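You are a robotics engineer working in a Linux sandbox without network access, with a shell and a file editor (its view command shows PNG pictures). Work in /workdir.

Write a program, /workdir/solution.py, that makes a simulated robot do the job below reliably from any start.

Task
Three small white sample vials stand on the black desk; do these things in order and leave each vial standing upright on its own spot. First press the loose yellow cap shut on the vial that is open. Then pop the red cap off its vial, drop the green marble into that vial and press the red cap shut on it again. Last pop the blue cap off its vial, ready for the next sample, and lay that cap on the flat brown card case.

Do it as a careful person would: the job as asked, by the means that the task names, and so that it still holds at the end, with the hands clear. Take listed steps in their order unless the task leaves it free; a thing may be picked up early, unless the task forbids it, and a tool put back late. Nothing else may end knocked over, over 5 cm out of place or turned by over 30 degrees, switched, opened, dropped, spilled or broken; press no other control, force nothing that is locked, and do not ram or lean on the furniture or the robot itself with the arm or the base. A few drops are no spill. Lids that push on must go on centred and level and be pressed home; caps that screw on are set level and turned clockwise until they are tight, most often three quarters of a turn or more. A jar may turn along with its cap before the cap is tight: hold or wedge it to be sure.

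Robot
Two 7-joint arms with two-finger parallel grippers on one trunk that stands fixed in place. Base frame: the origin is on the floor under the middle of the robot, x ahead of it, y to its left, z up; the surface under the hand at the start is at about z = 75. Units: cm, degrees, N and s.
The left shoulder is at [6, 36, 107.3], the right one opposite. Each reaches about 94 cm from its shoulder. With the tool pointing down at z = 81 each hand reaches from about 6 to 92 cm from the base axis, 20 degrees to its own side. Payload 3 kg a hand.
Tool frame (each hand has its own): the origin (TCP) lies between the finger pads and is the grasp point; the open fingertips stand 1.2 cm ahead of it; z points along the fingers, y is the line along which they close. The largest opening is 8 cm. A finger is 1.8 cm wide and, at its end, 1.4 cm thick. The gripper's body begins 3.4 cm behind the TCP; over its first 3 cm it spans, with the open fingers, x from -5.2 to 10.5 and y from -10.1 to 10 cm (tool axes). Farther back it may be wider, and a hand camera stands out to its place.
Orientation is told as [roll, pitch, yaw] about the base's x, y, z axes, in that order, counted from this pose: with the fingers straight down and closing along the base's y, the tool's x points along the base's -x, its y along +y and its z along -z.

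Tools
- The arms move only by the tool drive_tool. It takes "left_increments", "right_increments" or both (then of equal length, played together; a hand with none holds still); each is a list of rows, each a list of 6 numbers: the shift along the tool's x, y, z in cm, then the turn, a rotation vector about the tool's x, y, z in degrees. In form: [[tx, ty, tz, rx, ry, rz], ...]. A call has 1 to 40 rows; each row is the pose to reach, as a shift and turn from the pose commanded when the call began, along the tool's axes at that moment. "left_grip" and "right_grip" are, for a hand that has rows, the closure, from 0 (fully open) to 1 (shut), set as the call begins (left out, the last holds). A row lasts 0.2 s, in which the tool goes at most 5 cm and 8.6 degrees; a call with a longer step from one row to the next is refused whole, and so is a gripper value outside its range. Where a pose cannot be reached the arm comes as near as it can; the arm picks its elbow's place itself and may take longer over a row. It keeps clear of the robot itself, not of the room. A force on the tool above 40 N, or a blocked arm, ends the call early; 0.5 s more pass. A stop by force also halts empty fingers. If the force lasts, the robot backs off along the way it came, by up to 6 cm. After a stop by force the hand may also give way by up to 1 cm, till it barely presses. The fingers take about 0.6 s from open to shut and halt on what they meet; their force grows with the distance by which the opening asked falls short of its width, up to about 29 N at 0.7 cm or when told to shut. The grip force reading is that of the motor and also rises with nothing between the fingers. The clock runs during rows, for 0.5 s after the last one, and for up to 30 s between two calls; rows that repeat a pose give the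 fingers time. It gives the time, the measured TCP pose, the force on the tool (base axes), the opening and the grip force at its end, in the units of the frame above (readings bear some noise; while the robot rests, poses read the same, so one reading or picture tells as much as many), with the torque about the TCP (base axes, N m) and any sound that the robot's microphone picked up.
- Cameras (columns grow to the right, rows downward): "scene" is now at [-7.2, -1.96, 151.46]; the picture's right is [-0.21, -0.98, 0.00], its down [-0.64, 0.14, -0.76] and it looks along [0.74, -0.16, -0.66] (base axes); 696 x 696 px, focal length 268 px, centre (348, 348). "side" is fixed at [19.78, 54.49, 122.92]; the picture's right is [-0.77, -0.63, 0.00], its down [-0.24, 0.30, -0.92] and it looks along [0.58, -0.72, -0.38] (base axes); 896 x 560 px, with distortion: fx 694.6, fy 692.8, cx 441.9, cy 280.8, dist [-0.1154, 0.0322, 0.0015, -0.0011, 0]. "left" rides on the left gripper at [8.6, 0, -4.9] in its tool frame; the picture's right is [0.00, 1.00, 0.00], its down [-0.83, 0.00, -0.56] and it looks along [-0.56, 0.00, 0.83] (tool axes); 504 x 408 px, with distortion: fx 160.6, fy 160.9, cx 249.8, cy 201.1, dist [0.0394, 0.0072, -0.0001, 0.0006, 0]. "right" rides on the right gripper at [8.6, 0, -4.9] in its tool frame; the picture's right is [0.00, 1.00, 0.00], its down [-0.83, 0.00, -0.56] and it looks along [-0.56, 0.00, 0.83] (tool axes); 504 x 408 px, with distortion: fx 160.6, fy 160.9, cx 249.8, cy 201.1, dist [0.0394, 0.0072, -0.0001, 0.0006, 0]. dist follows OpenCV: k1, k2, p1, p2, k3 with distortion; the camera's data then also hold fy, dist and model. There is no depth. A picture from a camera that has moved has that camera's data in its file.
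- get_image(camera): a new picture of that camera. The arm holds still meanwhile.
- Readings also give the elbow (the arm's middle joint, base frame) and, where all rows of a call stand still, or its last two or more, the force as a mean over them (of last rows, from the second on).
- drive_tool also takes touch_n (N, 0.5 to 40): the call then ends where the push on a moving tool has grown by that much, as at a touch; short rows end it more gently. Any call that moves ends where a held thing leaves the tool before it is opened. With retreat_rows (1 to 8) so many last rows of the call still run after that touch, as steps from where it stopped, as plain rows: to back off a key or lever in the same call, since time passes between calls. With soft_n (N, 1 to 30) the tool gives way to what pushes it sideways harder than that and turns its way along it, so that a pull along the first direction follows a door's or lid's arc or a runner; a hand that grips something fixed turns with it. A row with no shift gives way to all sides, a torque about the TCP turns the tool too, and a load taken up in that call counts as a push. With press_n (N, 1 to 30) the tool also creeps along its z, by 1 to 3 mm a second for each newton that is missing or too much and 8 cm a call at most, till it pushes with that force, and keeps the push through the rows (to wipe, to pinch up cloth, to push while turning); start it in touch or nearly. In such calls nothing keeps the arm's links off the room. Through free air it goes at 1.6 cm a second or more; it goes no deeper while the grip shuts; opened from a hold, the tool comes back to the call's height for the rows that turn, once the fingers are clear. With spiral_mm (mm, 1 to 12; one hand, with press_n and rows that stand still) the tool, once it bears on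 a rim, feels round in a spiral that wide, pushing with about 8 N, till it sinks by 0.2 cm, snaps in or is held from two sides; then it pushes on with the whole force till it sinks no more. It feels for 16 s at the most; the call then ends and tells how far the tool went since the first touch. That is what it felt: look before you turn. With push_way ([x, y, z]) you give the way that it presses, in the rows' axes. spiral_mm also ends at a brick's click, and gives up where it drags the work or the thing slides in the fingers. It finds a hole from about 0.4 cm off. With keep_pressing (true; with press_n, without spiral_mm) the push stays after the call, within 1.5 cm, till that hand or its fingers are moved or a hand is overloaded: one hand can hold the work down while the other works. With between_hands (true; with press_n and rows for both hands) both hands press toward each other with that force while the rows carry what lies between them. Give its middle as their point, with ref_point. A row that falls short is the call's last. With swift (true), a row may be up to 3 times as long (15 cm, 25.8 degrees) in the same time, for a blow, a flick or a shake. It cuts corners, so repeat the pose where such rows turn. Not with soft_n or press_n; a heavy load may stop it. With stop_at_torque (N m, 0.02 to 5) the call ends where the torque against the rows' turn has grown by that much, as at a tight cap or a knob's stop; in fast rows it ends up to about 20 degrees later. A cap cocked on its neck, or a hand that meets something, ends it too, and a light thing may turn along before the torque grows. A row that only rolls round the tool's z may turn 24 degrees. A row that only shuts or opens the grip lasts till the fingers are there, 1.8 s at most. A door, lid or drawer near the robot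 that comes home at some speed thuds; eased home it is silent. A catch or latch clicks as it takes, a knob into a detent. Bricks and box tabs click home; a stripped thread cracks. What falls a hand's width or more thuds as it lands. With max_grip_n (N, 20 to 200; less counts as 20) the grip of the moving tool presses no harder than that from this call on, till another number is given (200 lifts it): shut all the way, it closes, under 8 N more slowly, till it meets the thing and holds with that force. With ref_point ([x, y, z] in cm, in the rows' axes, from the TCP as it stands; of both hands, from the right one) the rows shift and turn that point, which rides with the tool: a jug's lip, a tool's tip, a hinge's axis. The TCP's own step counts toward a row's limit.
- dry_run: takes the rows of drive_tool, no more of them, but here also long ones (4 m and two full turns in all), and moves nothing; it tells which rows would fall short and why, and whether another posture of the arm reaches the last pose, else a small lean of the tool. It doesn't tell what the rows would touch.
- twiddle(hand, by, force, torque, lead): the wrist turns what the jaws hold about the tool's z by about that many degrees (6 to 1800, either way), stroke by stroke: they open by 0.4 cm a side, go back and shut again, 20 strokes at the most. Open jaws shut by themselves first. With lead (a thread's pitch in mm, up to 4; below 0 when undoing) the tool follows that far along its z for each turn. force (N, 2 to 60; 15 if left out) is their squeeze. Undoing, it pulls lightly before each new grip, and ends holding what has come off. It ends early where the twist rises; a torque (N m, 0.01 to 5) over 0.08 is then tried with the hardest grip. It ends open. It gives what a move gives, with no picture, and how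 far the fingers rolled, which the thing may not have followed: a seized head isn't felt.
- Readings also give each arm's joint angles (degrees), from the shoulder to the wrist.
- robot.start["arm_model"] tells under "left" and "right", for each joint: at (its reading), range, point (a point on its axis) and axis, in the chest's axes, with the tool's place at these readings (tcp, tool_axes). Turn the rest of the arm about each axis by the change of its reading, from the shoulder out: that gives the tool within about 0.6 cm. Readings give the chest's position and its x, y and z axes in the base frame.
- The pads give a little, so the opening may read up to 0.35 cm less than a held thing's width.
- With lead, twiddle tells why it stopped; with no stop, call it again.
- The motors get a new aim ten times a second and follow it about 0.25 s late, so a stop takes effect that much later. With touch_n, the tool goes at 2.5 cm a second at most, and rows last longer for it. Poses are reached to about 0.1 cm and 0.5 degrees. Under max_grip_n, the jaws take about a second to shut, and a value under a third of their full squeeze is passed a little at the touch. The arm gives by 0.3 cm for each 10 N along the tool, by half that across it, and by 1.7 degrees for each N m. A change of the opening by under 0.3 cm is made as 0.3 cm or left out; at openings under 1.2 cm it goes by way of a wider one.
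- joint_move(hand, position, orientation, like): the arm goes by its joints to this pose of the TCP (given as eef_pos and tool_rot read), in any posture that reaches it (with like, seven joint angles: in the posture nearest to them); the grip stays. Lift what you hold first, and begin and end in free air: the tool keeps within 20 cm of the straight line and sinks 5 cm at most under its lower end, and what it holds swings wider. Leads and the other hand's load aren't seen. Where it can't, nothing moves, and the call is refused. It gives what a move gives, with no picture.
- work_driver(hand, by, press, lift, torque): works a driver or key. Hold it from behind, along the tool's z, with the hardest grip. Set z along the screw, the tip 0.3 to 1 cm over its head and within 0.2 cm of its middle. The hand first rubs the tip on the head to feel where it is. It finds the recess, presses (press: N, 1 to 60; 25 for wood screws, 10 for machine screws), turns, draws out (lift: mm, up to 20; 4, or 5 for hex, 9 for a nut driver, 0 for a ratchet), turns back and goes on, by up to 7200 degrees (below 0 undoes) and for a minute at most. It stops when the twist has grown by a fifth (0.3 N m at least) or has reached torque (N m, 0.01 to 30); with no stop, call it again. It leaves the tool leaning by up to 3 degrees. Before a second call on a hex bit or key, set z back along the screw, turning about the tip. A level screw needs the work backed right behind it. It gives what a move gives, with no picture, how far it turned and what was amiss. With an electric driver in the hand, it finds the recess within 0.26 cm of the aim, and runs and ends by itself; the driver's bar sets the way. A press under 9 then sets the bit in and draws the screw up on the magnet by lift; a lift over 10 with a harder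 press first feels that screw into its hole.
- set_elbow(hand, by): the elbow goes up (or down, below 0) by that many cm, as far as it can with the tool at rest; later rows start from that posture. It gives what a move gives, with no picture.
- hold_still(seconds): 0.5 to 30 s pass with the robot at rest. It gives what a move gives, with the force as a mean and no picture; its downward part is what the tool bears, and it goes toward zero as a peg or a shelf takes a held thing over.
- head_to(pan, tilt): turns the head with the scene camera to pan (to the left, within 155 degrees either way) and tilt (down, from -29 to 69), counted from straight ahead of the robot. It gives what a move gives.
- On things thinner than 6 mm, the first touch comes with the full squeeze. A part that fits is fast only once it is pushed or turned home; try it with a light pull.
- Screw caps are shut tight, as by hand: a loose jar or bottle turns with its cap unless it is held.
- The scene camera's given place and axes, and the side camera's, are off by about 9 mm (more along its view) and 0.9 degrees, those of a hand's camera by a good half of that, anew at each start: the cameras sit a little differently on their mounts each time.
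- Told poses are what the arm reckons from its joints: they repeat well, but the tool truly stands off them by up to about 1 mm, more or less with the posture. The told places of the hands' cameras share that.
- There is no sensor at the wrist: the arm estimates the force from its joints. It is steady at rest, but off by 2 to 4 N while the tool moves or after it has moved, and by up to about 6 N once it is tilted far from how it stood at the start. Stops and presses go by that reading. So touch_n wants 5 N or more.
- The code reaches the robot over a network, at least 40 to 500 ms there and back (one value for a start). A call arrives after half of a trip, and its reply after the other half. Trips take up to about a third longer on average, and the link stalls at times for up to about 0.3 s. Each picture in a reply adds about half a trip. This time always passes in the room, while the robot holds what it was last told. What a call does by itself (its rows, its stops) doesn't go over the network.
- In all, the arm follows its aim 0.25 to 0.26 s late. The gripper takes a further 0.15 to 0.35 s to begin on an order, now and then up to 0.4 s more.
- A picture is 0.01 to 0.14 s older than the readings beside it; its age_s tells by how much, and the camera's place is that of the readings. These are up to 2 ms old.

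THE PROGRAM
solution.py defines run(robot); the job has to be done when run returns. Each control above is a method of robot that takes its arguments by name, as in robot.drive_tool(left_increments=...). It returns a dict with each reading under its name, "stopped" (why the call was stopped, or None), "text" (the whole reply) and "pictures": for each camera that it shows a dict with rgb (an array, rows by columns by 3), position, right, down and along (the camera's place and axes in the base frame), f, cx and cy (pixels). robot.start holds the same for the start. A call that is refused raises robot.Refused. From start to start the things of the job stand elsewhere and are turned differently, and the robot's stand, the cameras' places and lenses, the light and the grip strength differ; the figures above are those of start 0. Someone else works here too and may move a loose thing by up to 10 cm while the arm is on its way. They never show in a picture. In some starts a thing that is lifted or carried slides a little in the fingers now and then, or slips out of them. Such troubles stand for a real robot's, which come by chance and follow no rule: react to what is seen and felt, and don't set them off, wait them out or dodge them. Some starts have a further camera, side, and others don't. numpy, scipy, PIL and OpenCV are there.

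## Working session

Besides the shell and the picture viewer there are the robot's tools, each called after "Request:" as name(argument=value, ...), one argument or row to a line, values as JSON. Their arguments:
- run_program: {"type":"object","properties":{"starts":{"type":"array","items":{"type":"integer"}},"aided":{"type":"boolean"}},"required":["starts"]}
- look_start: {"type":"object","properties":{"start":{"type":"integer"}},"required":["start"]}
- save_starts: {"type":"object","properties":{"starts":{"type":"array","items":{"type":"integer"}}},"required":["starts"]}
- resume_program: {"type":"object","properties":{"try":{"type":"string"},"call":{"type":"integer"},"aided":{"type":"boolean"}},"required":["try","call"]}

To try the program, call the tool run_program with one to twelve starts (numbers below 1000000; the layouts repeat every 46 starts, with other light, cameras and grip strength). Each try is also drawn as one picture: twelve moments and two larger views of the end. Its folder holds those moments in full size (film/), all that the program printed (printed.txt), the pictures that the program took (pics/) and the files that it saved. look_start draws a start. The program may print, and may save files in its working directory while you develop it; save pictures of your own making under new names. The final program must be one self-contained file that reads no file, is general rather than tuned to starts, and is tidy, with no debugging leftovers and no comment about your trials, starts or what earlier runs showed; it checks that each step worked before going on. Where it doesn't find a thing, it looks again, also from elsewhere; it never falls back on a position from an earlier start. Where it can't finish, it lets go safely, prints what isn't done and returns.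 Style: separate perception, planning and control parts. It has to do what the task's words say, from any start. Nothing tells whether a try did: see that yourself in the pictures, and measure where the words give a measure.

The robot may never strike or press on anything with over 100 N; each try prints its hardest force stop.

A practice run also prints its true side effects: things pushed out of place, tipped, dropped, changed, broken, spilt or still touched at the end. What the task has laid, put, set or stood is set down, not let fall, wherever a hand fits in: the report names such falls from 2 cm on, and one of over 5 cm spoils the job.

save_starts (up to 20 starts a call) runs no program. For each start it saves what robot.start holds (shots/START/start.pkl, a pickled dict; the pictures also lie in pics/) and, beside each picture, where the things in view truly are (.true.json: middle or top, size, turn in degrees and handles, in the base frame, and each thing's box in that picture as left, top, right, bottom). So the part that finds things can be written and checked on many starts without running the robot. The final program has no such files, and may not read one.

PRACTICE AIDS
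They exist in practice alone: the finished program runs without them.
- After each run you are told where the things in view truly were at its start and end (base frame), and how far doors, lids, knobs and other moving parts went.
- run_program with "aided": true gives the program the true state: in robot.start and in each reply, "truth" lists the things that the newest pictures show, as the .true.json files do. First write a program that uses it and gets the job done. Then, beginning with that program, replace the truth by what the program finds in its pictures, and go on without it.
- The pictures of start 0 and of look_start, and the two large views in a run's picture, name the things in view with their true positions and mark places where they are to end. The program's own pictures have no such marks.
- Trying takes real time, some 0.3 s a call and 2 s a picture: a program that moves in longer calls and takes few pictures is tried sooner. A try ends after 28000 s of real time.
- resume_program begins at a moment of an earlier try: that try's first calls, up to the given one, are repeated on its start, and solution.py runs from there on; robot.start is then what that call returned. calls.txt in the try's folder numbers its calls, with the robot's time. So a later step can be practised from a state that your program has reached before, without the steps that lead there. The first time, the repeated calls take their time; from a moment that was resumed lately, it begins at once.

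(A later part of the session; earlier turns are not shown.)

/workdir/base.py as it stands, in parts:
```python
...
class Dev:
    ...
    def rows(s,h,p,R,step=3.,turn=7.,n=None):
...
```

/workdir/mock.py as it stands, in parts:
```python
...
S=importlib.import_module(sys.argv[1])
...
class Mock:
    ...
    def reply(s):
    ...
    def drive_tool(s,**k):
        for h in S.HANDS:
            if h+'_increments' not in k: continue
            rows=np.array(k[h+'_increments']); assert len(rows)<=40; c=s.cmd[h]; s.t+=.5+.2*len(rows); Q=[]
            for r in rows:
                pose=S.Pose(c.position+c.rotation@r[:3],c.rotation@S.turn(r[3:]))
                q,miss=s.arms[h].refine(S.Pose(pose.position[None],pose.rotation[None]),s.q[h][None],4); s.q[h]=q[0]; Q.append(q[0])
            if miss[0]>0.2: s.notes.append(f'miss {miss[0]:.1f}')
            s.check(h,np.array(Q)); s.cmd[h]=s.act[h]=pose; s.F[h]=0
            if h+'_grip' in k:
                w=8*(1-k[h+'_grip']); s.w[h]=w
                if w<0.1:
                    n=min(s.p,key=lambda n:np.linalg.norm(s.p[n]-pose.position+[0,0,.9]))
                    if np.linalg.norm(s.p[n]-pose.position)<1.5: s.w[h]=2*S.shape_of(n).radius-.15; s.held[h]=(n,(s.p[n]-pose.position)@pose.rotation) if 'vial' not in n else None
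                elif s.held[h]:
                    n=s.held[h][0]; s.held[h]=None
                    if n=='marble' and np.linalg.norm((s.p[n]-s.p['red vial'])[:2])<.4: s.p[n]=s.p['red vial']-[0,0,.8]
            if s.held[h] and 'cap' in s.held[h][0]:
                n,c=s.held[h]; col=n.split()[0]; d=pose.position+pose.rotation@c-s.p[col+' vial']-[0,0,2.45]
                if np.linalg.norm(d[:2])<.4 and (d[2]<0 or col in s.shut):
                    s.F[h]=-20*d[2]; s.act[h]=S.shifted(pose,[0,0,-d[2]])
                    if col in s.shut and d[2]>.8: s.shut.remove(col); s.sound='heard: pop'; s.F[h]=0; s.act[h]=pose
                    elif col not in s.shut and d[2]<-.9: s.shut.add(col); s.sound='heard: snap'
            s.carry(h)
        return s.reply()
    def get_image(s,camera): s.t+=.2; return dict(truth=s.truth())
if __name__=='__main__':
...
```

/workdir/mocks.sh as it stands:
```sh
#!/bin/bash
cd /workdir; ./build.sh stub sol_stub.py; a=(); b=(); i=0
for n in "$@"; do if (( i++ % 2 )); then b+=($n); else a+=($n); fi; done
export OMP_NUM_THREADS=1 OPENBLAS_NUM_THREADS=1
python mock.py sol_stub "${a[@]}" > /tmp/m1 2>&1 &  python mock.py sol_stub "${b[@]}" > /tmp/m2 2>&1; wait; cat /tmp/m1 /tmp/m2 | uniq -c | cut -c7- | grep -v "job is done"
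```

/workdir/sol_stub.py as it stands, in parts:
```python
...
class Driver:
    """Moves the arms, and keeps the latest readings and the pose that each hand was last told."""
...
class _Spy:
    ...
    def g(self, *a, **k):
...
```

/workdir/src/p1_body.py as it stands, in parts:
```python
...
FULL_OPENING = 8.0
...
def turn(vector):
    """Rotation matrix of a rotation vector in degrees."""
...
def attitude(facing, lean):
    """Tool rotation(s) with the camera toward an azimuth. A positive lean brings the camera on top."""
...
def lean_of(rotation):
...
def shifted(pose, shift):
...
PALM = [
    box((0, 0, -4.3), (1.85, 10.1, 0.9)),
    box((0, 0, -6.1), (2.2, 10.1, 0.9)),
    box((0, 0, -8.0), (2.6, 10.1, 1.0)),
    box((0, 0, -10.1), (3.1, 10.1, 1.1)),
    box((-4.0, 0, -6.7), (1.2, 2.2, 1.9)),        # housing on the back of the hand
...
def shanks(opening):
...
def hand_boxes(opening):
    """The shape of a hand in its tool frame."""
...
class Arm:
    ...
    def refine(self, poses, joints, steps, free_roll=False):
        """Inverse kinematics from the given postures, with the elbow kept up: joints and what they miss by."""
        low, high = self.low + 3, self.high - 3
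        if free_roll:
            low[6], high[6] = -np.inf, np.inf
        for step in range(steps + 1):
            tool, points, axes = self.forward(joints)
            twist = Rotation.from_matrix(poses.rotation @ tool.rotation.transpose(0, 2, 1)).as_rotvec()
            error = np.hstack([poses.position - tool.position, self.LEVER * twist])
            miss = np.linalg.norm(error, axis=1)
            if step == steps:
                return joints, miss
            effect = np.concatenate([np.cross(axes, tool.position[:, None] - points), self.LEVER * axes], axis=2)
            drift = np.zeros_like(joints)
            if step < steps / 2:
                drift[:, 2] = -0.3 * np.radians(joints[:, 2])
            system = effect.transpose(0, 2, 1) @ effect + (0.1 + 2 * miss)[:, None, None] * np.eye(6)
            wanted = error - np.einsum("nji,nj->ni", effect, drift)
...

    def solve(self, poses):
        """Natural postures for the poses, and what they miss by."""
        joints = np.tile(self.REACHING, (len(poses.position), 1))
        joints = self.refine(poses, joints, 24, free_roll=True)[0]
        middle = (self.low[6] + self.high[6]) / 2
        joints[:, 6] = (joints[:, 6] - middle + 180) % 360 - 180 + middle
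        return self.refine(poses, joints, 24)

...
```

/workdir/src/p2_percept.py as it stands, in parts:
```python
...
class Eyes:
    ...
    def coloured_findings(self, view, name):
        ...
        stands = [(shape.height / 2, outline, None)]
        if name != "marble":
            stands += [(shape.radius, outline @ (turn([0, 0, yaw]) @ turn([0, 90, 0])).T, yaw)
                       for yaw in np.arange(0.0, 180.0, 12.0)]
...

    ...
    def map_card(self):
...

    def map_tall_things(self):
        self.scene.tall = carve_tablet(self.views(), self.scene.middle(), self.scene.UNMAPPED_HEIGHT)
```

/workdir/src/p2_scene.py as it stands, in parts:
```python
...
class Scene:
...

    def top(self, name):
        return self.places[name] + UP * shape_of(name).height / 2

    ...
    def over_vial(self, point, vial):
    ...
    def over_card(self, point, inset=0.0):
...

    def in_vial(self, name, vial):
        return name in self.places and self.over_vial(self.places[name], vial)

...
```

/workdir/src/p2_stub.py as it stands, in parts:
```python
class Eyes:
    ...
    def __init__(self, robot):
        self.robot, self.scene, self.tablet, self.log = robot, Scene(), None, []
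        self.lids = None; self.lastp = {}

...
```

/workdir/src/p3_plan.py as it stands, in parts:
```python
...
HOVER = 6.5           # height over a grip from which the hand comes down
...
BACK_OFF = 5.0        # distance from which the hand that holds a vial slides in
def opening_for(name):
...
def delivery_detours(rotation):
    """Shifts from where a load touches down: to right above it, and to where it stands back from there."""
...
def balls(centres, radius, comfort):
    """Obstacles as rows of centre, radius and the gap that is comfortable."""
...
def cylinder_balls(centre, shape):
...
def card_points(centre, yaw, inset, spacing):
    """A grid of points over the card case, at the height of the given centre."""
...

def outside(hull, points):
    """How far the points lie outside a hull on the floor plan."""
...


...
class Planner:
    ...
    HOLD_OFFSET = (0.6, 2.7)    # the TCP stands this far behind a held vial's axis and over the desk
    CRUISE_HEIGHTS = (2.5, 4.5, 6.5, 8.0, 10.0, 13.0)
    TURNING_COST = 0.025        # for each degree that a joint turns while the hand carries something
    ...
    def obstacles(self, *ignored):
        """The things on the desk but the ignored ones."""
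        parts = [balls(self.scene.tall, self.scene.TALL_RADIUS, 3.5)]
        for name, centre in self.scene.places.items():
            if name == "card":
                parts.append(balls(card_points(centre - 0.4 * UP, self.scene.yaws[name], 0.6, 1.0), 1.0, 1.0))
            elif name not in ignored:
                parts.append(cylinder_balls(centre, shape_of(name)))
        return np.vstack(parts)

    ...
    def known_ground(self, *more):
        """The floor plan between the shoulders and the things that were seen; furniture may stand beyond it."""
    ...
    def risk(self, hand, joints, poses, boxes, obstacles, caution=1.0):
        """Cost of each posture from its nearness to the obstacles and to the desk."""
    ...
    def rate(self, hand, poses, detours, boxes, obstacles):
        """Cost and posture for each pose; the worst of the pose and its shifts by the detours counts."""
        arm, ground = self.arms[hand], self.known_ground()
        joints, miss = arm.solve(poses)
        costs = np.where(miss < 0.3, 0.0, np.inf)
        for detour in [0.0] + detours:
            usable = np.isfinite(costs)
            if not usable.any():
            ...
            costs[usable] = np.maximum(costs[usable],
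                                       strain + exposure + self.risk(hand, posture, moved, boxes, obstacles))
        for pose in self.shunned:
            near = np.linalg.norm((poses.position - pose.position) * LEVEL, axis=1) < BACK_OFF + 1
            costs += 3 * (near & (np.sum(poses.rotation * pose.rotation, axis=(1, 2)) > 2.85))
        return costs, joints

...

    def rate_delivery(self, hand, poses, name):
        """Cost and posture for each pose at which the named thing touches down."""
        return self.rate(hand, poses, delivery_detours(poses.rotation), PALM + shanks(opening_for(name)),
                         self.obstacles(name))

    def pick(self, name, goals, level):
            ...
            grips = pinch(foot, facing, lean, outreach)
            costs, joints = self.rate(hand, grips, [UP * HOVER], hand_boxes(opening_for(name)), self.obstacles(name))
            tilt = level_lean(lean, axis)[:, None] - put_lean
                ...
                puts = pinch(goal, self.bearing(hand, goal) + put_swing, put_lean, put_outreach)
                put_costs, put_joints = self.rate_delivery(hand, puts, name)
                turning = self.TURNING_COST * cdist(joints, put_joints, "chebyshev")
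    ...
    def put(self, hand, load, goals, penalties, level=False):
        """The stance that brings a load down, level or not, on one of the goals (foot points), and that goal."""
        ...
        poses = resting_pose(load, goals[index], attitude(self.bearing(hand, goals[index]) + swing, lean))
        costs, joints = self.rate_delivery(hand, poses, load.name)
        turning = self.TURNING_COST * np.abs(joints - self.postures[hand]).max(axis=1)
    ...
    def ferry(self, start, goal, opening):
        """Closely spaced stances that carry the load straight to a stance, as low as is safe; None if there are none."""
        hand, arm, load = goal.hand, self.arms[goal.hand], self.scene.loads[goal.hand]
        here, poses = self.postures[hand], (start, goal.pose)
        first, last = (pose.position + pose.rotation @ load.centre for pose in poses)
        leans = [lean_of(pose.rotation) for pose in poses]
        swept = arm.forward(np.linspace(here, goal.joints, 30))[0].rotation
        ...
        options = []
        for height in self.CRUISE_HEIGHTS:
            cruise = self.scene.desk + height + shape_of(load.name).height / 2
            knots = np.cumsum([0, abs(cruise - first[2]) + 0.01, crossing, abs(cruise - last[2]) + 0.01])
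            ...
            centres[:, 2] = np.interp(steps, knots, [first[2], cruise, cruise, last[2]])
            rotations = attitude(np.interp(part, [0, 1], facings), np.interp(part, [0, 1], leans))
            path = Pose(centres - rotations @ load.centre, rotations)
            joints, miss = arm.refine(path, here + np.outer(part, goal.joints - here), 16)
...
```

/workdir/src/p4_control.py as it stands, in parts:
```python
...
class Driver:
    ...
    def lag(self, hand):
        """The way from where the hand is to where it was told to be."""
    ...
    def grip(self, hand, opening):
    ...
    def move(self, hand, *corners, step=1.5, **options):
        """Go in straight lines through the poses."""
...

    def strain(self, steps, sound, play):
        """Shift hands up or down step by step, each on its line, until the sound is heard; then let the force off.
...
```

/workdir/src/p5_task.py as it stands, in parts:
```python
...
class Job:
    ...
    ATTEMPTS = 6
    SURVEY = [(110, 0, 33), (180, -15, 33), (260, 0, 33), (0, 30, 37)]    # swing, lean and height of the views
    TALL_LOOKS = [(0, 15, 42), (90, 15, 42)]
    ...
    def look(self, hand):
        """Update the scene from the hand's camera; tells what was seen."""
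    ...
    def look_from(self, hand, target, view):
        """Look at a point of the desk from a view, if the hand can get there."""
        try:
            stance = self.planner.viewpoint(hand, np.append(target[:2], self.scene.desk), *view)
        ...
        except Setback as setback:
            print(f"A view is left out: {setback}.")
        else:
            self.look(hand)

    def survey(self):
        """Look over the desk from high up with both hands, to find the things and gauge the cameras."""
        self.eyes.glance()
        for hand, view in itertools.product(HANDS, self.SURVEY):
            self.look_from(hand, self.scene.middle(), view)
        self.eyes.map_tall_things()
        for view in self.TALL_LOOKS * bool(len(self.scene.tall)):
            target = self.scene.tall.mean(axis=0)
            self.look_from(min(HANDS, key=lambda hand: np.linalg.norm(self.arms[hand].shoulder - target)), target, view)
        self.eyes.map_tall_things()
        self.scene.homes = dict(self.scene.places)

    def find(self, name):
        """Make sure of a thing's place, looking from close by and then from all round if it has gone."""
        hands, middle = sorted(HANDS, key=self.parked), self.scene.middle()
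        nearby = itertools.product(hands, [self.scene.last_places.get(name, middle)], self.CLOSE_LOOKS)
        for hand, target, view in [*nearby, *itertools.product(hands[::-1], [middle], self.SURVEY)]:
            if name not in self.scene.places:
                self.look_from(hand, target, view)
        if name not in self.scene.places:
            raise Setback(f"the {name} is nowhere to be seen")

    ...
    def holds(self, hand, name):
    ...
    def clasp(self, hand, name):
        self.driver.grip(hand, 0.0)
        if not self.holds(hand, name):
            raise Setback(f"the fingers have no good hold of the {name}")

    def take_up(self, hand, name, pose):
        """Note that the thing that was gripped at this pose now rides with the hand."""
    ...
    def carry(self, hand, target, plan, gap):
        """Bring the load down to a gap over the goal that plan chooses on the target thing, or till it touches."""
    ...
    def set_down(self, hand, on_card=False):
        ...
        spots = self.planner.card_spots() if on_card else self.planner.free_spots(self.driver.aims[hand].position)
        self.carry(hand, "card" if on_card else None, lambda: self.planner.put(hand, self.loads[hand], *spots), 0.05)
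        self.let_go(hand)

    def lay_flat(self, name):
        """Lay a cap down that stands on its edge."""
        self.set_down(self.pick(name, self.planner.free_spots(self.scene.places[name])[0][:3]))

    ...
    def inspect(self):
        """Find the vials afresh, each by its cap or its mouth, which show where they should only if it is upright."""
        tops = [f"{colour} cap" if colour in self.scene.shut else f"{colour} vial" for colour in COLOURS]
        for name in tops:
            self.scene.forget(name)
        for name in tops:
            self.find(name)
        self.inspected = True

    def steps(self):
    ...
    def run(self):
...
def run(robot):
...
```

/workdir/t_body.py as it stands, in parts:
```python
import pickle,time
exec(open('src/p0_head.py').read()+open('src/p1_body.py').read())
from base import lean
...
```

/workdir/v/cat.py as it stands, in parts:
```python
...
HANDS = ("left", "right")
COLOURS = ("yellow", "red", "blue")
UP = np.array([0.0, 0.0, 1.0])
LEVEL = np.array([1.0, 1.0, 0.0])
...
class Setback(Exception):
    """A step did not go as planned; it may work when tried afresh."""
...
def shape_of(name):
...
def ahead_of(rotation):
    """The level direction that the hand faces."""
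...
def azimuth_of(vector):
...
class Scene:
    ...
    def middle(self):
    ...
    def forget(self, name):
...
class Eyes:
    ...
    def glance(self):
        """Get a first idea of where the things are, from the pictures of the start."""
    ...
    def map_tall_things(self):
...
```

View /workdir/v/a.png

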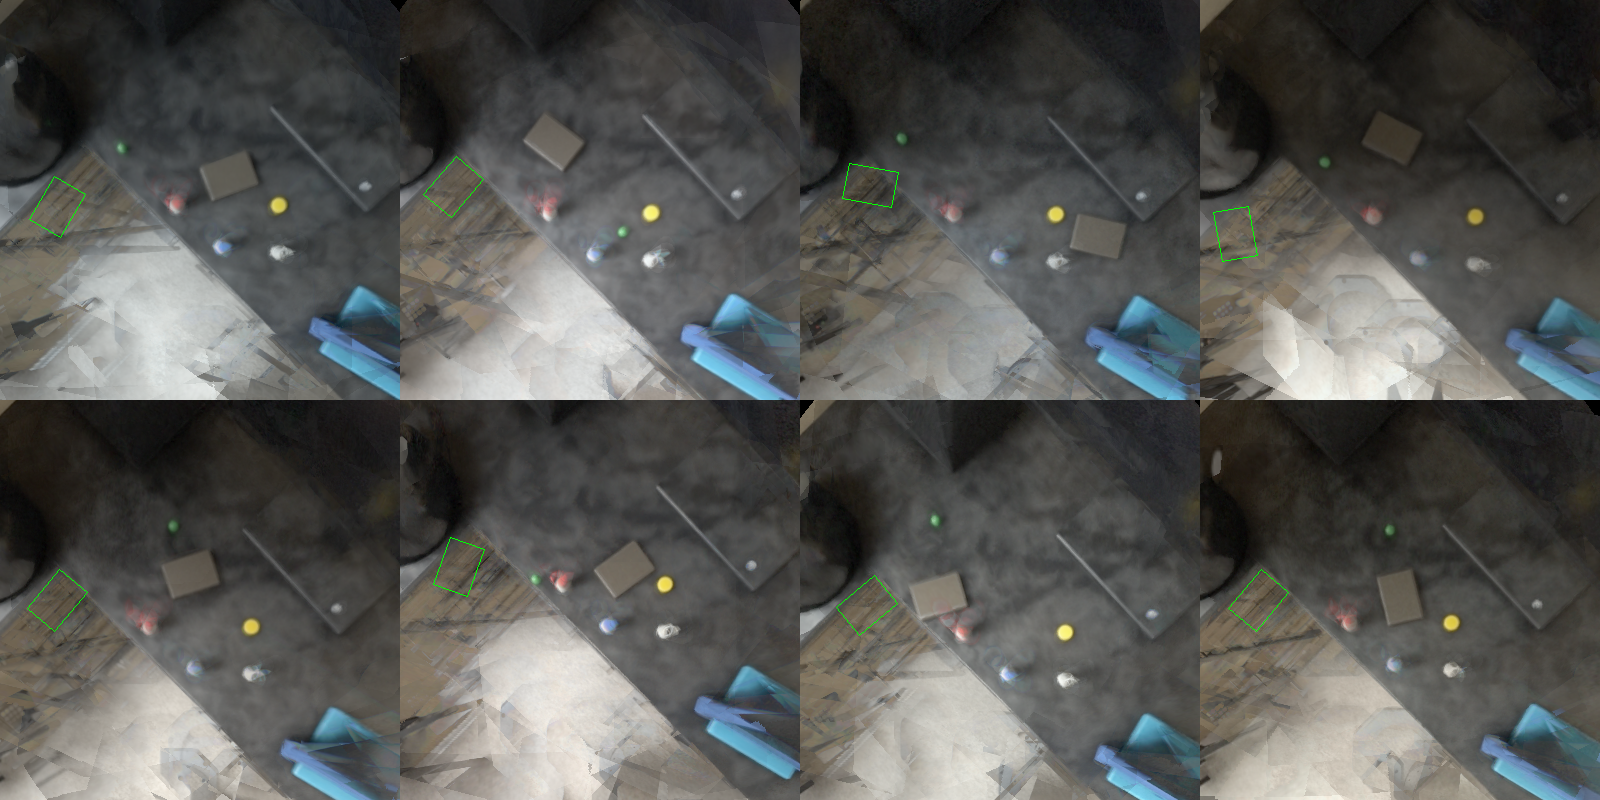

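```bash
cd /workdir && python - <<'EOF'
p='src/p2_percept.py'; s=open(p).read()
s=s.replace('''        if name != "marble":
            stands +=''','''        if name != "marble" and scene.may_be_on_edge(name):
            stands +=''')
open(p,'w').write(s)
p='src/p2_scene.py'; s=open(p).read()
s=s.replace('''    def top(self, name):''','''    def may_be_on_edge(self, cap):
        """Whether a cap has left its place and has not been seen lying flat since."""
        return cap in self.last_places and (cap not in self.places or cap in self.yaws)

    def top(self, name):''')
s=s.replace('''    def in_vial(self''','''    def bearers(self, foot):
        """The things that a foot point lies on."""
        vials = [f"{colour} vial" for colour in COLOURS]
        return [vial for vial in vials if self.over_vial(foot, vial)] + ["card"] * self.over_card(foot)

    def in_vial(self''')
open(p,'w').write(s)
p='src/p2_stub.py'; s=open(p).read()
s=s.replace("self.lids = None;","self.album = []; self.lids = None;").replace("    def map_tall_things","    def map_card(self): pass\n\n    def map_tall_things")
open(p,'w').write(s)
EOF
for r in runs/013* runs/014*; do echo $r; grep -h "pick" $r/printed.txt | cut -c1-700; done; cat t_far.py | head -20
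```

```text
runs/013_start6
pick r(-44,24); put r(-77,24); h7; pop l(-100,58) r(75,64); put r(94,33); h6; pick l(31,46); put l(45,46); h7; pick l(-167,0); put l(-159,0); h6; pop l(-45,58) r(120,64); put r(23,51); put r(23,51); h13
runs/013_start7
pick r(-44,24); put r(-77,24); h7; pop l(-90,58) r(75,64); put r(35,46); h6; pick l(95,0); put l(117,0); h2; pick l(42,40); put l(57,40); h7; pop l(-45,58) r(120,64); put r(94,40); h6; pick l(40,24); put l(11,33); h5
runs/013_start8
pick l(-102,33); put l(-118,33); h7; pop l(-95,58) r(75,64); put r(39,40); h6; pick l(28,46); put l(42,46); h7; pick l(-18,24); put l(-6,24); h7; pop l(-45,58) r(120,64); put r(-100,40); put r(-100,40); NOFERRY
runs/013_start9
pick l(-102,33); put l(-118,33); h7; pop l(-80,58) r(85,64); put r(43,40); h6; pick l(52,40); put l(55,40); h7; pick r(43,40); put r(55,40); h7; pop l(-45,58) r(120,64); put r(47,51); put r(47,51); h6
runs/014_start10
pick l(-98,33); put l(-114,33); h7; pop l(-85,58) r(85,64); put r(111,40); h6; pick l(-12,40); put l(35,40); h7; pick l(138,12); put l(119,12); h6; pop l(-45,58) r(120,64); put r(47,51); put r(47,51); h6
runs/014_start11
pick r(-109,24); put r(-119,24); h7; pop l(-100,58) r(75,64); put r(-37,51); NOFERRY; pick l(80,0); put l(53,12); h6; pick l(-143,-12); pick l(61,0); put l(53,0); h6; pop l(-50,58) r(115,64); put r(12,46); put r(12,46); h13
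runs/014_start12
pick r(-46,24); pick l(-102,33); put l(-118,33); h7
runs/014_start13
call 130 drop_marble/pick/approach/ease/move stops so far: 1, the hardest at 40 N
call 130 drop_marble/pick/approach/ease/move stopped in row 5 (right hand): the force on the tool passed its limit at 40 N (the readings are from after the stop); the commande
call 133 drop_marble/pick/approach/go/travel stops so far: 1, the hardest at 40 N
call 135 drop_marble/pick/approach/ease/move stops so far: 1, the hardest at 40 N
call 137 drop_marble/pick/approach/ease/move stops so far: 1, the hardest at 40 N
call 139 drop_marble/pick/clasp/grip stops so far: 1, the hardest at 40 N
call 140 drop_marble/pick/back_out/move stops so far: 1, the hardest at 40 N
call 152 close_vial/pick/park/go/travel stops so far: 1, the hardest at 40 N
call 153 close_vial/pick/park/go/travel stops so far: 1, the hardest at 40 N
call 154 close_vial/pick/park/go/travel stops so far: 1, the hardest at 40 N
call 155 close_vial/pick/park/go/travel stops so far: 1, the hardest at 40 N
call 156 close_vial/pick/approach/go/travel stops so far: 1, the hardest at 40 N
call 157 close_vial/pick/approach/go/travel stops so far: 1, the hardest at 40 N
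call 158 close_vial/pick/approach/go/travel stops so far: 1, the hardest at 40 N
call 159 close_vial/pick/approach/go/travel stops so far: 1, the hardest at 40 N
call 161 close_vial/pick/approach/ease/move stops so far: 1, the hardest at 40 N
call 165 close_vial/pick/park/go/travel stops so far: 1, the hardest at 40 N
call 166 close_vial/pick/park/go/travel stops so far: 1, the hardest at 40 N
call 167 close_vial/pick/park/go/travel stops so far: 1, the hardest at 40 N
call 168 close_vial/pick/park/go/travel stops so far: 1, the hardest at 40 N
call 169 close_vial/pick/approach/grip stops so far: 1, the hardest at 40 N
call 170 close_vial/pick/approach/go/travel stops so far: 1, the hardest at 40 N
call 171 close_vial/pick/approach/go/travel stops so far: 1, the hardest at 40 N
call 172 close_vial/pick/approach/go/travel stops so far: 1, the hardest at 40 N
call 173 close_vial/pick/approach/go/travel stops so far: 1, the hardest at 40 N
call 174 close_vial/pick/approach/go/travel stops so far: 1, the hardest at 40 N
call 175 close_vial/pick/approach/go/travel stops so far: 1, the hardest at 40 N
call 176 close_vial/pick/approach/go/travel stops so far: 1, the hardest at 40 N
call 177 close_vial/pick/approach/go/travel stops so far: 1, the hardest at 40 N
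call 178 close_vial/pick/approach/go/travel stops so far: 1, the hardest at 40 N
call 180 close_vial/pick/approach/ease/move stops so far: 1, the hardest at 40 N
call 182 close_vial/pick/approach/ease/move stops so far: 1, the hardest at 40 N
call 184 close_vial/pick/clasp/grip stops so far: 1, the hardest at 40 N
call 185 close_vial/pick/back_out/move stops so far: 1, the hardest at 40 N
pick r(-46,24); put r(-55,24); h7; pop l(-85,58) r(85,64); put r(108,40); h6; pick r(23,40); pick r(23,40); put r(24,33); h7; pick l(125,0); pick r(108,24); put r(99,24); h7; pop l(-45,58) r(120,64); put r(34,51); put r(34,51); h6
runs/014_start14
pick r(153,0); pick r(-99,33); put r(-121,33); h7; pop l(-70,58) r(90,64); put r(53,46); h6; pick r(-7,33); put r(-13,33); h7; pick r(5,12); put r(11,12); h6; pop l(-50,58) r(120,64); put r(58,46); put r(58,46); h8
runs/014_start15
pick r(-46,24); put r(-79,24); h7; pop l(-85,58) r(80,64); put r(6,40); h8; pick l(-171,12); put l(-115,12); h6; pick r(6,33); put r(15,33); h7; pop l(-45,58) r(120,64); put r(63,46); put r(63,46); h8
runs/014_start16
pick r(-44,24); put r(-77,24); h7; pop l(-90,58) r(75,64); put r(108,46); h6; pick r(72,33); put r(64,40); h5; pick l(53,12); put l(57,12); h6; pop l(-45,58) r(120,64); put r(-19,51); put r(-19,51); NOFERRY
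runs/014_start17
pick r(-46,24); put r(-79,24); h7; pop l(-90,58) r(75,64); put r(-79,33); NOFERRY; pick r(154,33); put r(75,40); h5; pick l(-4,33); put l(30,33); h5; pop l(-45,58) r(120,64); put r(57,51); put r(57,51); h6
runs/014_start18
pick r(146,12); put r(173,12); h6; pop l(-85,58) r(85,64); put r(58,40); h6; pick l(-18,46); put l(-6,33); h7; pick r(58,40); put r(63,40); h7; pop l(-45,58) r(120,64); put r(-45,51); put r(-45,51); NOFERRY; put r(-20,46); h2
runs/014_start19
pick r(-46,24); put r(-79,24); h7; pop l(-85,58) r(85,64); put r(83,51); h6; pick r(-34,46); put r(-9,46); h7; pick l(18,12); put l(30,12); h6; pop l(-45,58) r(120,64); put r(107,46); h6; pick l(49,24); put l(13,40); h5
runs/014_start20
pick r(-42,24); put r(-75,24); h7; pop l(-75,58) r(85,64); put r(-26,51); NOFERRY
runs/014_start21
pick r(-46,24); put r(-79,24); h7; pop l(-95,58) r(75,64); put r(106,46); h6; pick l(40,46); put l(42,46); h7; pick l(50,24); put l(66,24); h7; pop l(-45,58) r(120,64); put r(-19,51); put r(-19,51); NOFERRY
import sys; sys.argv=['x','sol_stub']+sys.argv[1:]
from mock import *
np.set_printoptions(suppress=True,precision=2,linewidth=200)
def setup(n,rng=None):
    m=Mock(n,rng); j=S.Job(m); j.eyes.glance(); j.eyes.map_tall_things(); j.scene.homes=dict(j.scene.places); return m,j
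if __name__=='__main__':
    m,j=setup(18); a=j.planner.arms['left']
    q=np.array([[14.5,87.4,5.5,38.7,-13.1,6.9,-173.0],[14.4,81.0,4.5,47.3,-13.3,5.0,-171.8]]); L=a.links(q); print(a.forward(q)[0].position,a.slack(q))
    B=S.cylinder_balls(np.array([71.5,6.3,79.45]),S.SHAPES['cap'])
    print((np.linalg.norm(L[:,:,None]-B[:,:3],axis=-1)-B[:,3]).min(2)-a.LINK_RADII); print(L[0])
    for n in (13,18,3,12):
        m,j=setup(n); P=j.planner; sc=j.scene; sc.places.pop('red cap'); sc.places['yellow cap']=sc.places['yellow vial']+[0,0,2.45]
        ob=P.obstacles('marble'); tall=np.arange(len(ob))<len(sc.tall)
        for h in S.HANDS:
            a=P.arms[h]; f,l,b=S.combinations(np.arange(-70,70,2.5),np.arange(26,56,1.5),[0,0.3]); G=S.pinch(sc.places['marble']-[0,0,.8],f,l); G=S.shifted(G,-S.heading(f)*b[:,None])
            q,miss=a.solve(G); ok=miss<0.1; L=a.links(q); g=(np.linalg.norm(L[:,:,None]-ob[:,:3],axis=-1)-ob[:,3]-a.LINK_RADII[:,None]).min(1)
            st=a.slack(q)[0]; gs,gt=g[:,~tall].min(1),g[:,tall].min(1)
            score=np.where(ok,np.minimum(np.minimum(gs,gt),3*st),-9)
            for i in np.argsort(-score)[:3]:
                if ok[i]: print(n,h,f[i],l[i],b[i],'small %.2f tall %.2f stretch %.2f'%(gs[i],gt[i],st[i]),q[i].round())
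```

```bash
cd /workdir && python - <<'EOF'
def sub(p,*pairs):
    s=open(p).read()
    for a,b in pairs:
        assert s.count(a)==1,(p,a,s.count(a))
        s=s.replace(a,b)
    open(p,'w').write(s)
sub('src/p1_body.py',
('''        """Inverse kinematics from the given postures, with the elbow kept up: joints and what they miss by."""
        low, high = self.low + 3, self.high - 3
''','''        """Inverse kinematics from the given postures, keeping the elbow's swivel: joints and what they miss by."""
        low, high, swivel = self.low + 3, self.high - 3, joints[:, 2]
'''),
("drift[:, 2] = -0.3 * np.radians(joints[:, 2])","drift[:, 2] = 0.3 * np.radians(swivel - joints[:, 2])"),
('''    def solve(self, poses):
        """Natural postures for the poses, and what they miss by."""
        joints = np.tile(self.REACHING, (len(poses.position), 1))
        joints = self.refine(poses, joints, 24, free_roll=True)[0]
''','''    def solve(self, poses, swivel=0.0):
        """Natural postures for the poses, with the elbow up or swivelled aside, and what they miss by."""
        joints = np.tile(self.REACHING, (len(poses.position), 1))
        joints[:, 2] = swivel
        joints = self.refine(poses, joints, 24, free_roll=True)[0]
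        joints[:, 2] = swivel
'''))
sub('src/p3_plan.py',
('''    CRUISE_HEIGHTS''','''    SWIVELS = (0.0, -30.0, 30.0)
    CRUISE_HEIGHTS'''),
('''        for name, centre in self.scene.places.items():
            if name == "card":
                parts.append(balls(card_points(centre - 0.4 * UP, self.scene.yaws[name], 0.6, 1.0), 1.0, 1.0))
            elif name not in ignored:
                parts.append(cylinder_balls(centre, shape_of(name)))
''','''        for name, centre in self.scene.places.items():
            if name not in ignored:
                parts.append(card_balls(centre, self.scene.yaws[name]) if name == "card"
                             else cylinder_balls(centre, shape_of(name)))
'''),
('''def outside(hull''','''def card_balls(centre, yaw):
    return balls(card_points(centre - 0.4 * UP, yaw, 0.6, 1.0), 1.0, 1.0)


def outside(hull'''),
('''        """Cost and posture for each pose; the worst of the pose and its shifts by the detours counts."""
        arm, ground = self.arms[hand], self.known_ground()
        joints, miss = arm.solve(poses)
        costs = np.where(miss < 0.3, 0.0, np.inf)
        for detour in [0.0] + detours:
''','''        """Cost and best posture for each pose; the worst of the pose and its shifts by the detours counts."""
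        costs, joints = zip(*[self.rate_swivel(hand, poses, swivel, detours, boxes, obstacles)
                              for swivel in self.SWIVELS])
        costs = np.array(costs) + np.abs(self.SWIVELS)[:, None] / 20
        best = costs.argmin(axis=0), np.arange(costs.shape[1])
        costs, joints = costs[best], np.array(joints)[best]
        for pose in self.shunned:
            near = np.linalg.norm((poses.position - pose.position) * LEVEL, axis=1) < BACK_OFF + 1
            costs += 3 * (near & (np.sum(poses.rotation * pose.rotation, axis=(1, 2)) > 2.85))
        return costs, joints

    def rate_swivel(self, hand, poses, swivel, detours, boxes, obstacles):
        arm, ground = self.arms[hand], self.known_ground()
        joints, miss = arm.solve(poses, swivel)
        costs = np.where(miss < 0.3, 0.0, np.inf)
        for detour in [0.0] + detours:
'''),
('''                                       strain + exposure + self.risk(hand, posture, moved, boxes, obstacles))
        for pose in self.shunned:
            near = np.linalg.norm((poses.position - pose.position) * LEVEL, axis=1) < BACK_OFF + 1
            costs += 3 * (near & (np.sum(poses.rotation * pose.rotation, axis=(1, 2)) > 2.85))
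''','''                                       strain + exposure + self.risk(hand, posture, moved, boxes, obstacles))
'''),
('''    def rate_delivery(self, hand, poses, name):
        """Cost and posture for each pose at which the named thing touches down."""
        return self.rate(hand, poses, delivery_detours(poses.rotation), PALM + shanks(opening_for(name)),
                         self.obstacles(name))
''','''    def rate_contact(self, hand, poses, detours, name, foot):
        """Cost and posture for each pose at which the fingers stand open round a thing that rests on the foot point."""
        return self.rate(hand, poses, detours, hand_boxes(opening_for(name)),
                         self.obstacles(name, *self.scene.bearers(foot)))
'''),
("self.rate(hand, grips, [UP * HOVER], hand_boxes(opening_for(name)), self.obstacles(name))","self.rate_contact(hand, grips, [UP * HOVER], name, foot)"),
("self.rate_delivery(hand, puts, name)","self.rate_contact(hand, puts, delivery_detours(puts.rotation), name, goal)"),
("self.rate_delivery(hand, poses, load.name)","self.rate_contact(hand, poses, delivery_detours(poses.rotation), load.name, goals[0])"),
('''        for height in self.CRUISE_HEIGHTS:
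''','''        for height, upright in itertools.product(self.CRUISE_HEIGHTS, {False, np.ptp(facings) > 100}):
'''),
('''            rotations = attitude(np.interp(part, [0, 1], facings), np.interp(part, [0, 1], leans))
''','''            lean = np.interp(part, [0, 1], leans) * (1 - upright * np.sin(np.pi * part))
            rotations = attitude(np.interp(part, [0, 1], facings), lean)
'''),
('''        """Closely spaced stances that carry the load straight to a stance, as low as is safe; None if there are none."""
''','''        """Closely spaced stances that carry the load straight to a stance, as low as is safe; None if there are none.

        For a wide turn the hand may come upright on the way.
        """
'''))
sub('src/p4_control.py',
('''    def strain(self''','''    def feels_support(self, hand):
        """Whether something stops the hand when it pushes down a little."""
        start = self.aims[hand]
        self.move(hand, shifted(start, -0.6 * UP), step=0.2)
        stopped = self.lag(hand)[2] < -0.2
        self.move(hand, start)
        return stopped

    def strain(self'''))
sub('src/p5_task.py',
('''        """Look at a point of the desk from a view, if the hand can get there."""
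''','''        """Look at a point of the desk from a view, if the hand can get there; tells what was seen."""
'''),
('''            print(f"A view is left out: {setback}.")
        else:
            self.look(hand)

    def survey(self):
        """Look over the desk from high up with both hands, to find the things and gauge the cameras."""
        self.eyes.glance()
        for hand, view in itertools.product(HANDS, self.SURVEY):
            self.look_from(hand, self.scene.middle(), view)
        self.eyes.map_tall_things()
''','''            print(f"A view is left out: {setback}.")
            return set()
        return self.look(hand)

    def overlook(self):
        """Look over the desk from high up, with both hands and from all round."""
        for hand, view in itertools.product(HANDS, self.HIGH_LOOKS):
            self.driver.grip(hand, FULL_OPENING)
            self.look_from(hand, self.scene.middle(), view)
        self.eyes.map_card()

    def survey(self):
        """Find the things, gauge the cameras and map what stands in the arms' way."""
        self.eyes.glance()
        self.overlook()
        self.eyes.map_tall_things()
'''),
("    SURVEY = [(110, 0, 33), (180, -15, 33), (260, 0, 33), (0, 30, 37)]    # swing, lean and height of the views","    HIGH_LOOKS = [(110, 0, 33), (180, -15, 33), (260, 0, 33), (0, 30, 37)]    # swing, lean and height of each"),
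('''        hands, middle = sorted(HANDS, key=self.parked), self.scene.middle()
        nearby = itertools.product(hands, [self.scene.last_places.get(name, middle)], self.CLOSE_LOOKS)
        for hand, target, view in [*nearby, *itertools.product(hands[::-1], [middle], self.SURVEY)]:
            if name not in self.scene.places:
                self.look_from(hand, target, view)
        if name not in self.scene.places:
''','''        for hand, view in itertools.product(sorted(HANDS, key=self.parked), self.CLOSE_LOOKS):
            if name not in self.scene.places and name != "card":
                self.look_from(hand, self.scene.last_places.get(name, self.scene.middle()), view)
        if name not in self.scene.places:
            self.eyes.album.clear()
            self.overlook()
        if name not in self.scene.places:
'''),
('''        if not self.holds(hand, name):
            raise Setback(f"the fingers have no good hold of the {name}")
''','''        if not self.holds(hand, name):
            self.scene.forget(name)
            raise Setback(f"the fingers have no good hold of the {name}")
'''),
('''lambda: self.planner.put(hand, self.loads[hand], *spots), 0.05)
''','''lambda: self.planner.put(hand, self.loads[hand], *spots), 0.05)
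        if not self.driver.feels_support(hand):
            if on_card:
                self.scene.forget("card")
            raise Setback(f"there is nothing under the {self.loads[hand].name}")
'''),
('''        """Find the vials afresh, each by its cap or its mouth, which show where they should only if it is upright."""
        tops = [f"{colour} cap" if colour in self.scene.shut else f"{colour} vial" for colour in COLOURS]
        for name in tops:
            self.scene.forget(name)
        for name in tops:
            self.find(name)
        self.inspected = True
''','''        """See that each vial's cap or mouth shows where the top of that vial was at first."""
        unseen = {f"{colour} cap" if colour in self.scene.shut else f"{colour} vial" for colour in COLOURS}
        for hand, view in itertools.product(sorted(HANDS, key=self.parked), self.HIGH_LOOKS[::-1]):
            if unseen:
                unseen -= self.look_from(hand, self.scene.middle(), view)
        for name in unseen:
            raise Setback(f"the {name} is not to be seen at the height of a standing vial")
        for vial in (f"{colour} vial" for colour in COLOURS):
            shift = np.linalg.norm(self.scene.places[vial] - self.scene.homes.get(vial, self.scene.places[vial]))
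            if shift > shape_of(vial).radius:
                print(f"The {vial} stands {shift:.1f} cm from where it was at first.")
        self.inspected = True
'''))
sub('mock.py',
('''            s.carry(h)
        return s.reply()
    def get_image''','''            if s.held[h] and 'cap' in s.held[h][0]:
                c=s.act[h].position+s.act[h].rotation@s.held[h][1]; on=all(np.abs((c-s.card)@S.turn([0,0,s.yaw]))[:2]<[3.3,4.5]); lean=S.lean_of(pose.rotation)
                import inspect
                if any(f.function=='feels_support' for f in inspect.stack()[:8]) and rows[-1][:3]@c0[2]<0: s.act[h]=S.shifted(pose,[0,0,.5])
            s.carry(h)
        return s.reply()
    def get_image'''),
("c=s.cmd[h]; s.t+=","c=s.cmd[h]; c0=c.rotation; s.t+="))
EOF
time ./mocks.sh 8 11 12 13 16 17 18 20 21 3
```

```text
1 --- 8 marble [84.9 15.8 75.8] card [ 67.5 -19.5  75.6]
1 pick r(-106,24); put r(-127,24); h7; pop l(-95,58) r(75,64); put r(39,40); h6; pick l(28,46); put l(42,46); h7; pick l(-18,24); put l(-6,24); h7; pop l(-45,58) r(120,64); put r(-100,40); put r(-100,40); h6
1 calls 235 robot time 321.4 cpu 32
1     {'tablet': (2.0, 'r', 'open_vial/set_down/go', np.float64(299.7)), 'helmet': (1.0, 'l', 'open_vial', np.float64(125.7)), 'monitor': (2.9, 'r', 'open_vial', np.float64(288.0))} []
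1 --- 12 marble [91.4 11.3 75.8] card [77.8 10.6 75.6]
1 pick r(-46,24); put r(-79,24); h7; pop l(-70,58) r(90,64); put r(39,40); h6; pick l(-16,46); put l(-6,33); h7; pick l(-18,24); put l(-6,24); h7; pop l(-45,58) r(120,64); put r(63,46); put r(63,46); h8
1 calls 246 robot time 338.7 cpu 28
1     {'tablet': (3.4, 'r', 'close_vial', np.float64(83.6)), 'helmet': (1.5, 'l', 'drop_marble', np.float64(204.4)), 'monitor': (2.9, 'r', 'open_vial/set_down/go', np.float64(306.4))} []
1 --- 16 marble [79.3  6.1 75.8] card [82.5 -3.2 75.6]
1 pick r(-44,24); put r(-78,24); h7; pop l(-90,58) r(75,64); put r(95,40); h6; pick r(72,33); put r(64,40); h5; pick r(107,33); put r(88,33); h5; pop l(-45,58) r(120,64); put r(-19,51); put r(-19,51); h8
1 calls 230 robot time 312.1 cpu 28
1     {'tablet': (2.4, 'r', 'open_vial/set_down', np.float64(299.4)), 'helmet': (0.8, 'l', 'open_vial', np.float64(131.6)), 'monitor': (2.9, 'r', 'open_vial/set_down/go', np.float64(272.2))} ['miss 11.6']
1 --- 18 marble [91.1  9.1 75.8] card [78.8 -7.7 75.6]
1 pick r(146,12); put r(173,12); h6; pop l(-85,58) r(85,64); put r(58,40); h6; pick l(-18,46); put l(-6,33); h7; pick r(58,40); put r(63,40); h7; pop l(-45,58) r(120,64); put r(-45,51); put r(-45,51); h6
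1 calls 242 robot time 334.0 cpu 30
1     {'tablet': (3.2, 'r', 'close_vial', np.float64(96.7)), 'helmet': (1.1, 'l', 'open_vial', np.float64(125.7)), 'monitor': (2.9, 'r', 'open_vial', np.float64(292.8))} []
1 --- 21 marble [79.1 17.6 75.8] card [83.1 -2.2 75.6]
1 pick r(-46,24); put r(-79,24); h7; pop l(-95,58) r(75,64); put r(106,46); h6; pick l(40,46); put l(30,46); h7; pick l(50,24); put l(66,24); h7; pop l(-45,58) r(120,64); put r(-18,51); put r(-18,51); h6
1 calls 240 robot time 330.4 cpu 29
1     {'tablet': (3.4, 'r', 'close_vial', np.float64(88.4)), 'helmet': (1.0, 'l', 'open_vial', np.float64(133.0)), 'monitor': (0.6, 'r', 'open_vial/set_down/go', np.float64(162.9))} []
1 --- 11 marble [75.8  7.6 75.8] card [77.5 -8.2 75.6]
1 pick r(-110,24); put r(-119,24); h7; pop l(-100,58) r(75,64); put r(-96,33); h6; pick l(68,12); put l(52,12); h6; pick r(-96,33); put r(-13,33); h7; pop l(-45,58) r(120,64); put r(15,46); put r(15,46); h13
1 calls 253 robot time 355.7 cpu 31
1     {'tablet': (2.2, 'r', 'open_vial/set_down/go', np.float64(320.9)), 'helmet': (0.5, 'l', 'open_vial', np.float64(145.1)), 'monitor': (2.9, 'r', 'open_vial/set_down/go', np.float64(317.4))} []
1 --- 13 marble [88.  -0.9 75.8] card [75.9 -2.8 75.6]
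1 pick r(-46,24); put r(-79,24); h7; pop l(-85,58) r(85,64); put r(152,33); h6; pick r(17,40); put r(24,33); h7; pick r(164,33); put r(99,33); h5; pop l(-45,58) r(120,64); put r(28,46); put r(28,46); h10
1 calls 234 robot time 326.6 cpu 31
1     {'tablet': (2.2, 'r', 'open_vial/set_down/go', np.float64(297.1)), 'helmet': (1.1, 'l', 'open_vial', np.float64(125.0)), 'monitor': (2.3, 'r', 'open_vial/set_down/go', np.float64(157.9))} []
1 --- 17 marble [69.4 -2.7 75.8] card [77.5  0.9 75.6]
1 pick r(-46,24); put r(-79,24); h7; pop l(-90,58) r(75,64); put r(-79,33); h6; pick l(-133,24); put l(78,33); h2; pick r(-7,33); put r(24,33); h5; pop l(-45,58) r(120,64); put r(57,51); put r(57,51); h6
1 calls 253 robot time 360.5 cpu 31
1     {'tablet': (3.0, 'r', 'close_vial/go', np.float64(238.9)), 'helmet': (0.8, 'l', 'open_vial', np.float64(128.4)), 'monitor': (2.9, 'r', 'open_vial/set_down/go', np.float64(331.6))} []
1 --- 20 marble [67.7  1.5 75.8] card [87.3  7.4 75.6]
1 pick l(-102,33); put l(-118,33); h7; pop l(-85,58) r(85,64); put r(87,51); h6; pick r(133,33); put r(115,33); h5; pick r(99,24); put r(115,24); h7; pop l(-45,58) r(120,64); put r(123,40); h6; pick l(50,12); put l(10,24); h2
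1 calls 247 robot time 317.6 cpu 33
1     {'tablet': (2.7, 'r', 'lay_on_card/park/go', np.float64(276.9)), 'helmet': (1.1, 'l', 'open_vial', np.float64(134.7)), 'monitor': (2.4, 'r', 'open_vial/set_down/go', np.float64(267.0))} []
1 --- 3 marble [89.8  6.8 75.8] card [78.9  0.3 75.6]
1 pick r(-46,24); put r(-79,24); h7; pop l(-85,58) r(85,64); put r(-68,40); h6; pick l(-16,46); put l(-6,33); h7; pick r(-32,33); put r(-21,33); h7; pop l(-45,58) r(120,64); put r(56,51); put r(56,51); h6
1 calls 248 robot time 353.7 cpu 30
1     {'tablet': (3.2, 'r', 'open_vial/set_down/go', np.float64(326.1)), 'helmet': (1.1, 'l', 'open_vial', np.float64(132.6)), 'monitor': (2.8, 'r', 'open_vial/set_down/go', np.float64(326.1))} []
real	2m39.077s
user	5m0.935s
sys	0m3.045s
```

```bash
cd /workdir
cat > t15.py <<'EOF'
from t_far import *
n=int(sys.argv[2]); m=Mock(n%30,np.random.default_rng(n) if n>=100 else None); os.chdir('/tmp'); g=S.Driver.glide
def glide(self,st):
    J=np.array([s.joints for s in st]); k=len(m.notes); g(self,st)
    if len(m.notes)>k:
        print(m.notes[k:]); a=self.arms[st[0].hand]; print(a.low,a.high)
        for s in st[::4]: print(s.joints.round(),s.pose.position,S.azimuth_of(S.ahead_of(s.pose.rotation)).round(),S.lean_of(s.pose.rotation).round())
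S.Driver.glide=glide; S.run(m)
EOF
python t15.py 16 | cut -c1-200
```

```text
['miss 11.6']
[-164.  -99. -164.    6. -164.  -33. -209.] [164.  99. 164. 174. 164. 179. 119.]
[17. 61.  0. 67. 62. 83. 51.] [67.74  1.39 83.88] 120.0 64.0
[19. 64.  0. 57. 51. 87. 53.] [68.17  1.38 84.45] 129.0 56.0
[20. 69. -0. 45. 40. 92. 53.] [68.61  1.36 84.49] 138.0 47.0
[22. 76. -0. 31. 30. 97. 51.] [69.01  1.29 84.51] 148.0 38.0
[23. 77.  5. 26. 17. 97. 46.] [69.4   1.18 84.5 ] 158.0 30.0
[27. 69. -1. 40. 15. 89. 35.] [69.79  1.01 84.47] 168.0 23.0
[29. 63. -1. 51.  9. 81. 27.] [70.19  0.8  84.44] 178.0 16.0
[29. 59. -1. 59.  5. 73. 19.] [70.63  0.54 84.4 ] -172.0 11.0
[29. 56. -1. 65.  2. 66. 10.] [71.1   0.27 84.36] -162.0 6.0
[29. 54.  0. 69. -0. 60.  1.] [71.61 -0.01 84.33] -152.0 3.0
[27. 53.  1. 71. -2. 57. -9.] [72.17 -0.29 84.3 ] -142.0 1.0
[ 26.  53.   3.  70.  -3.  56. -18.] [72.75 -0.55 84.29] -132.0 0.0
[ 25.  55.   4.  68.  -4.  58. -28.] [73.37 -0.79 84.3 ] -123.0 0.0
[ 24.  57.   5.  64.  -6.  61. -37.] [73.99 -1.   84.31] -113.0 2.0
[ 25.  59.   5.  59.  -8.  64. -46.] [74.62 -1.17 84.34] -103.0 4.0
[ 25.  62.   5.  53. -12.  69. -55.] [75.25 -1.3  84.37] -93.0 7.0
[ 26.  65.   5.  48. -16.  72. -63.] [75.85 -1.4  84.4 ] -83.0 11.0
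[ 28.  67.   5.  46. -21.  72. -70.] [76.43 -1.48 84.44] -73.0 16.0
[ 28.  65.   4.  49. -28.  69. -76.] [76.97 -1.54 84.47] -63.0 22.0
[ 29.  63.   4.  56. -36.  63. -79.] [77.46 -1.6  84.49] -53.0 28.0
[ 29.  59.   3.  63. -45.  56. -80.] [77.92 -1.68 84.51] -43.0 35.0
[ 29.  57.   2.  70. -56.  48. -79.] [78.35 -1.78 84.5 ] -33.0 41.0
[ 29.  55.   1.  76. -70.  39. -74.] [78.75 -1.91 84.49] -24.0 48.0
[ 29.  57.  -0.  76. -79.  35. -69.] [78.95 -1.99 82.43] -19.0 51.0
The job is done.
pick r(-44,24); put r(-78,24); h7; pop l(-90,58) r(75,64); put r(95,40); h6; pick r(72,33); put r(64,40); h5; pick r(107,33); put r(88,33); h5; pop l(-45,58) r(120,64); put r(-19,51); put r(-19,51); h
calls 230 robot time 312.1 cpu 32
```

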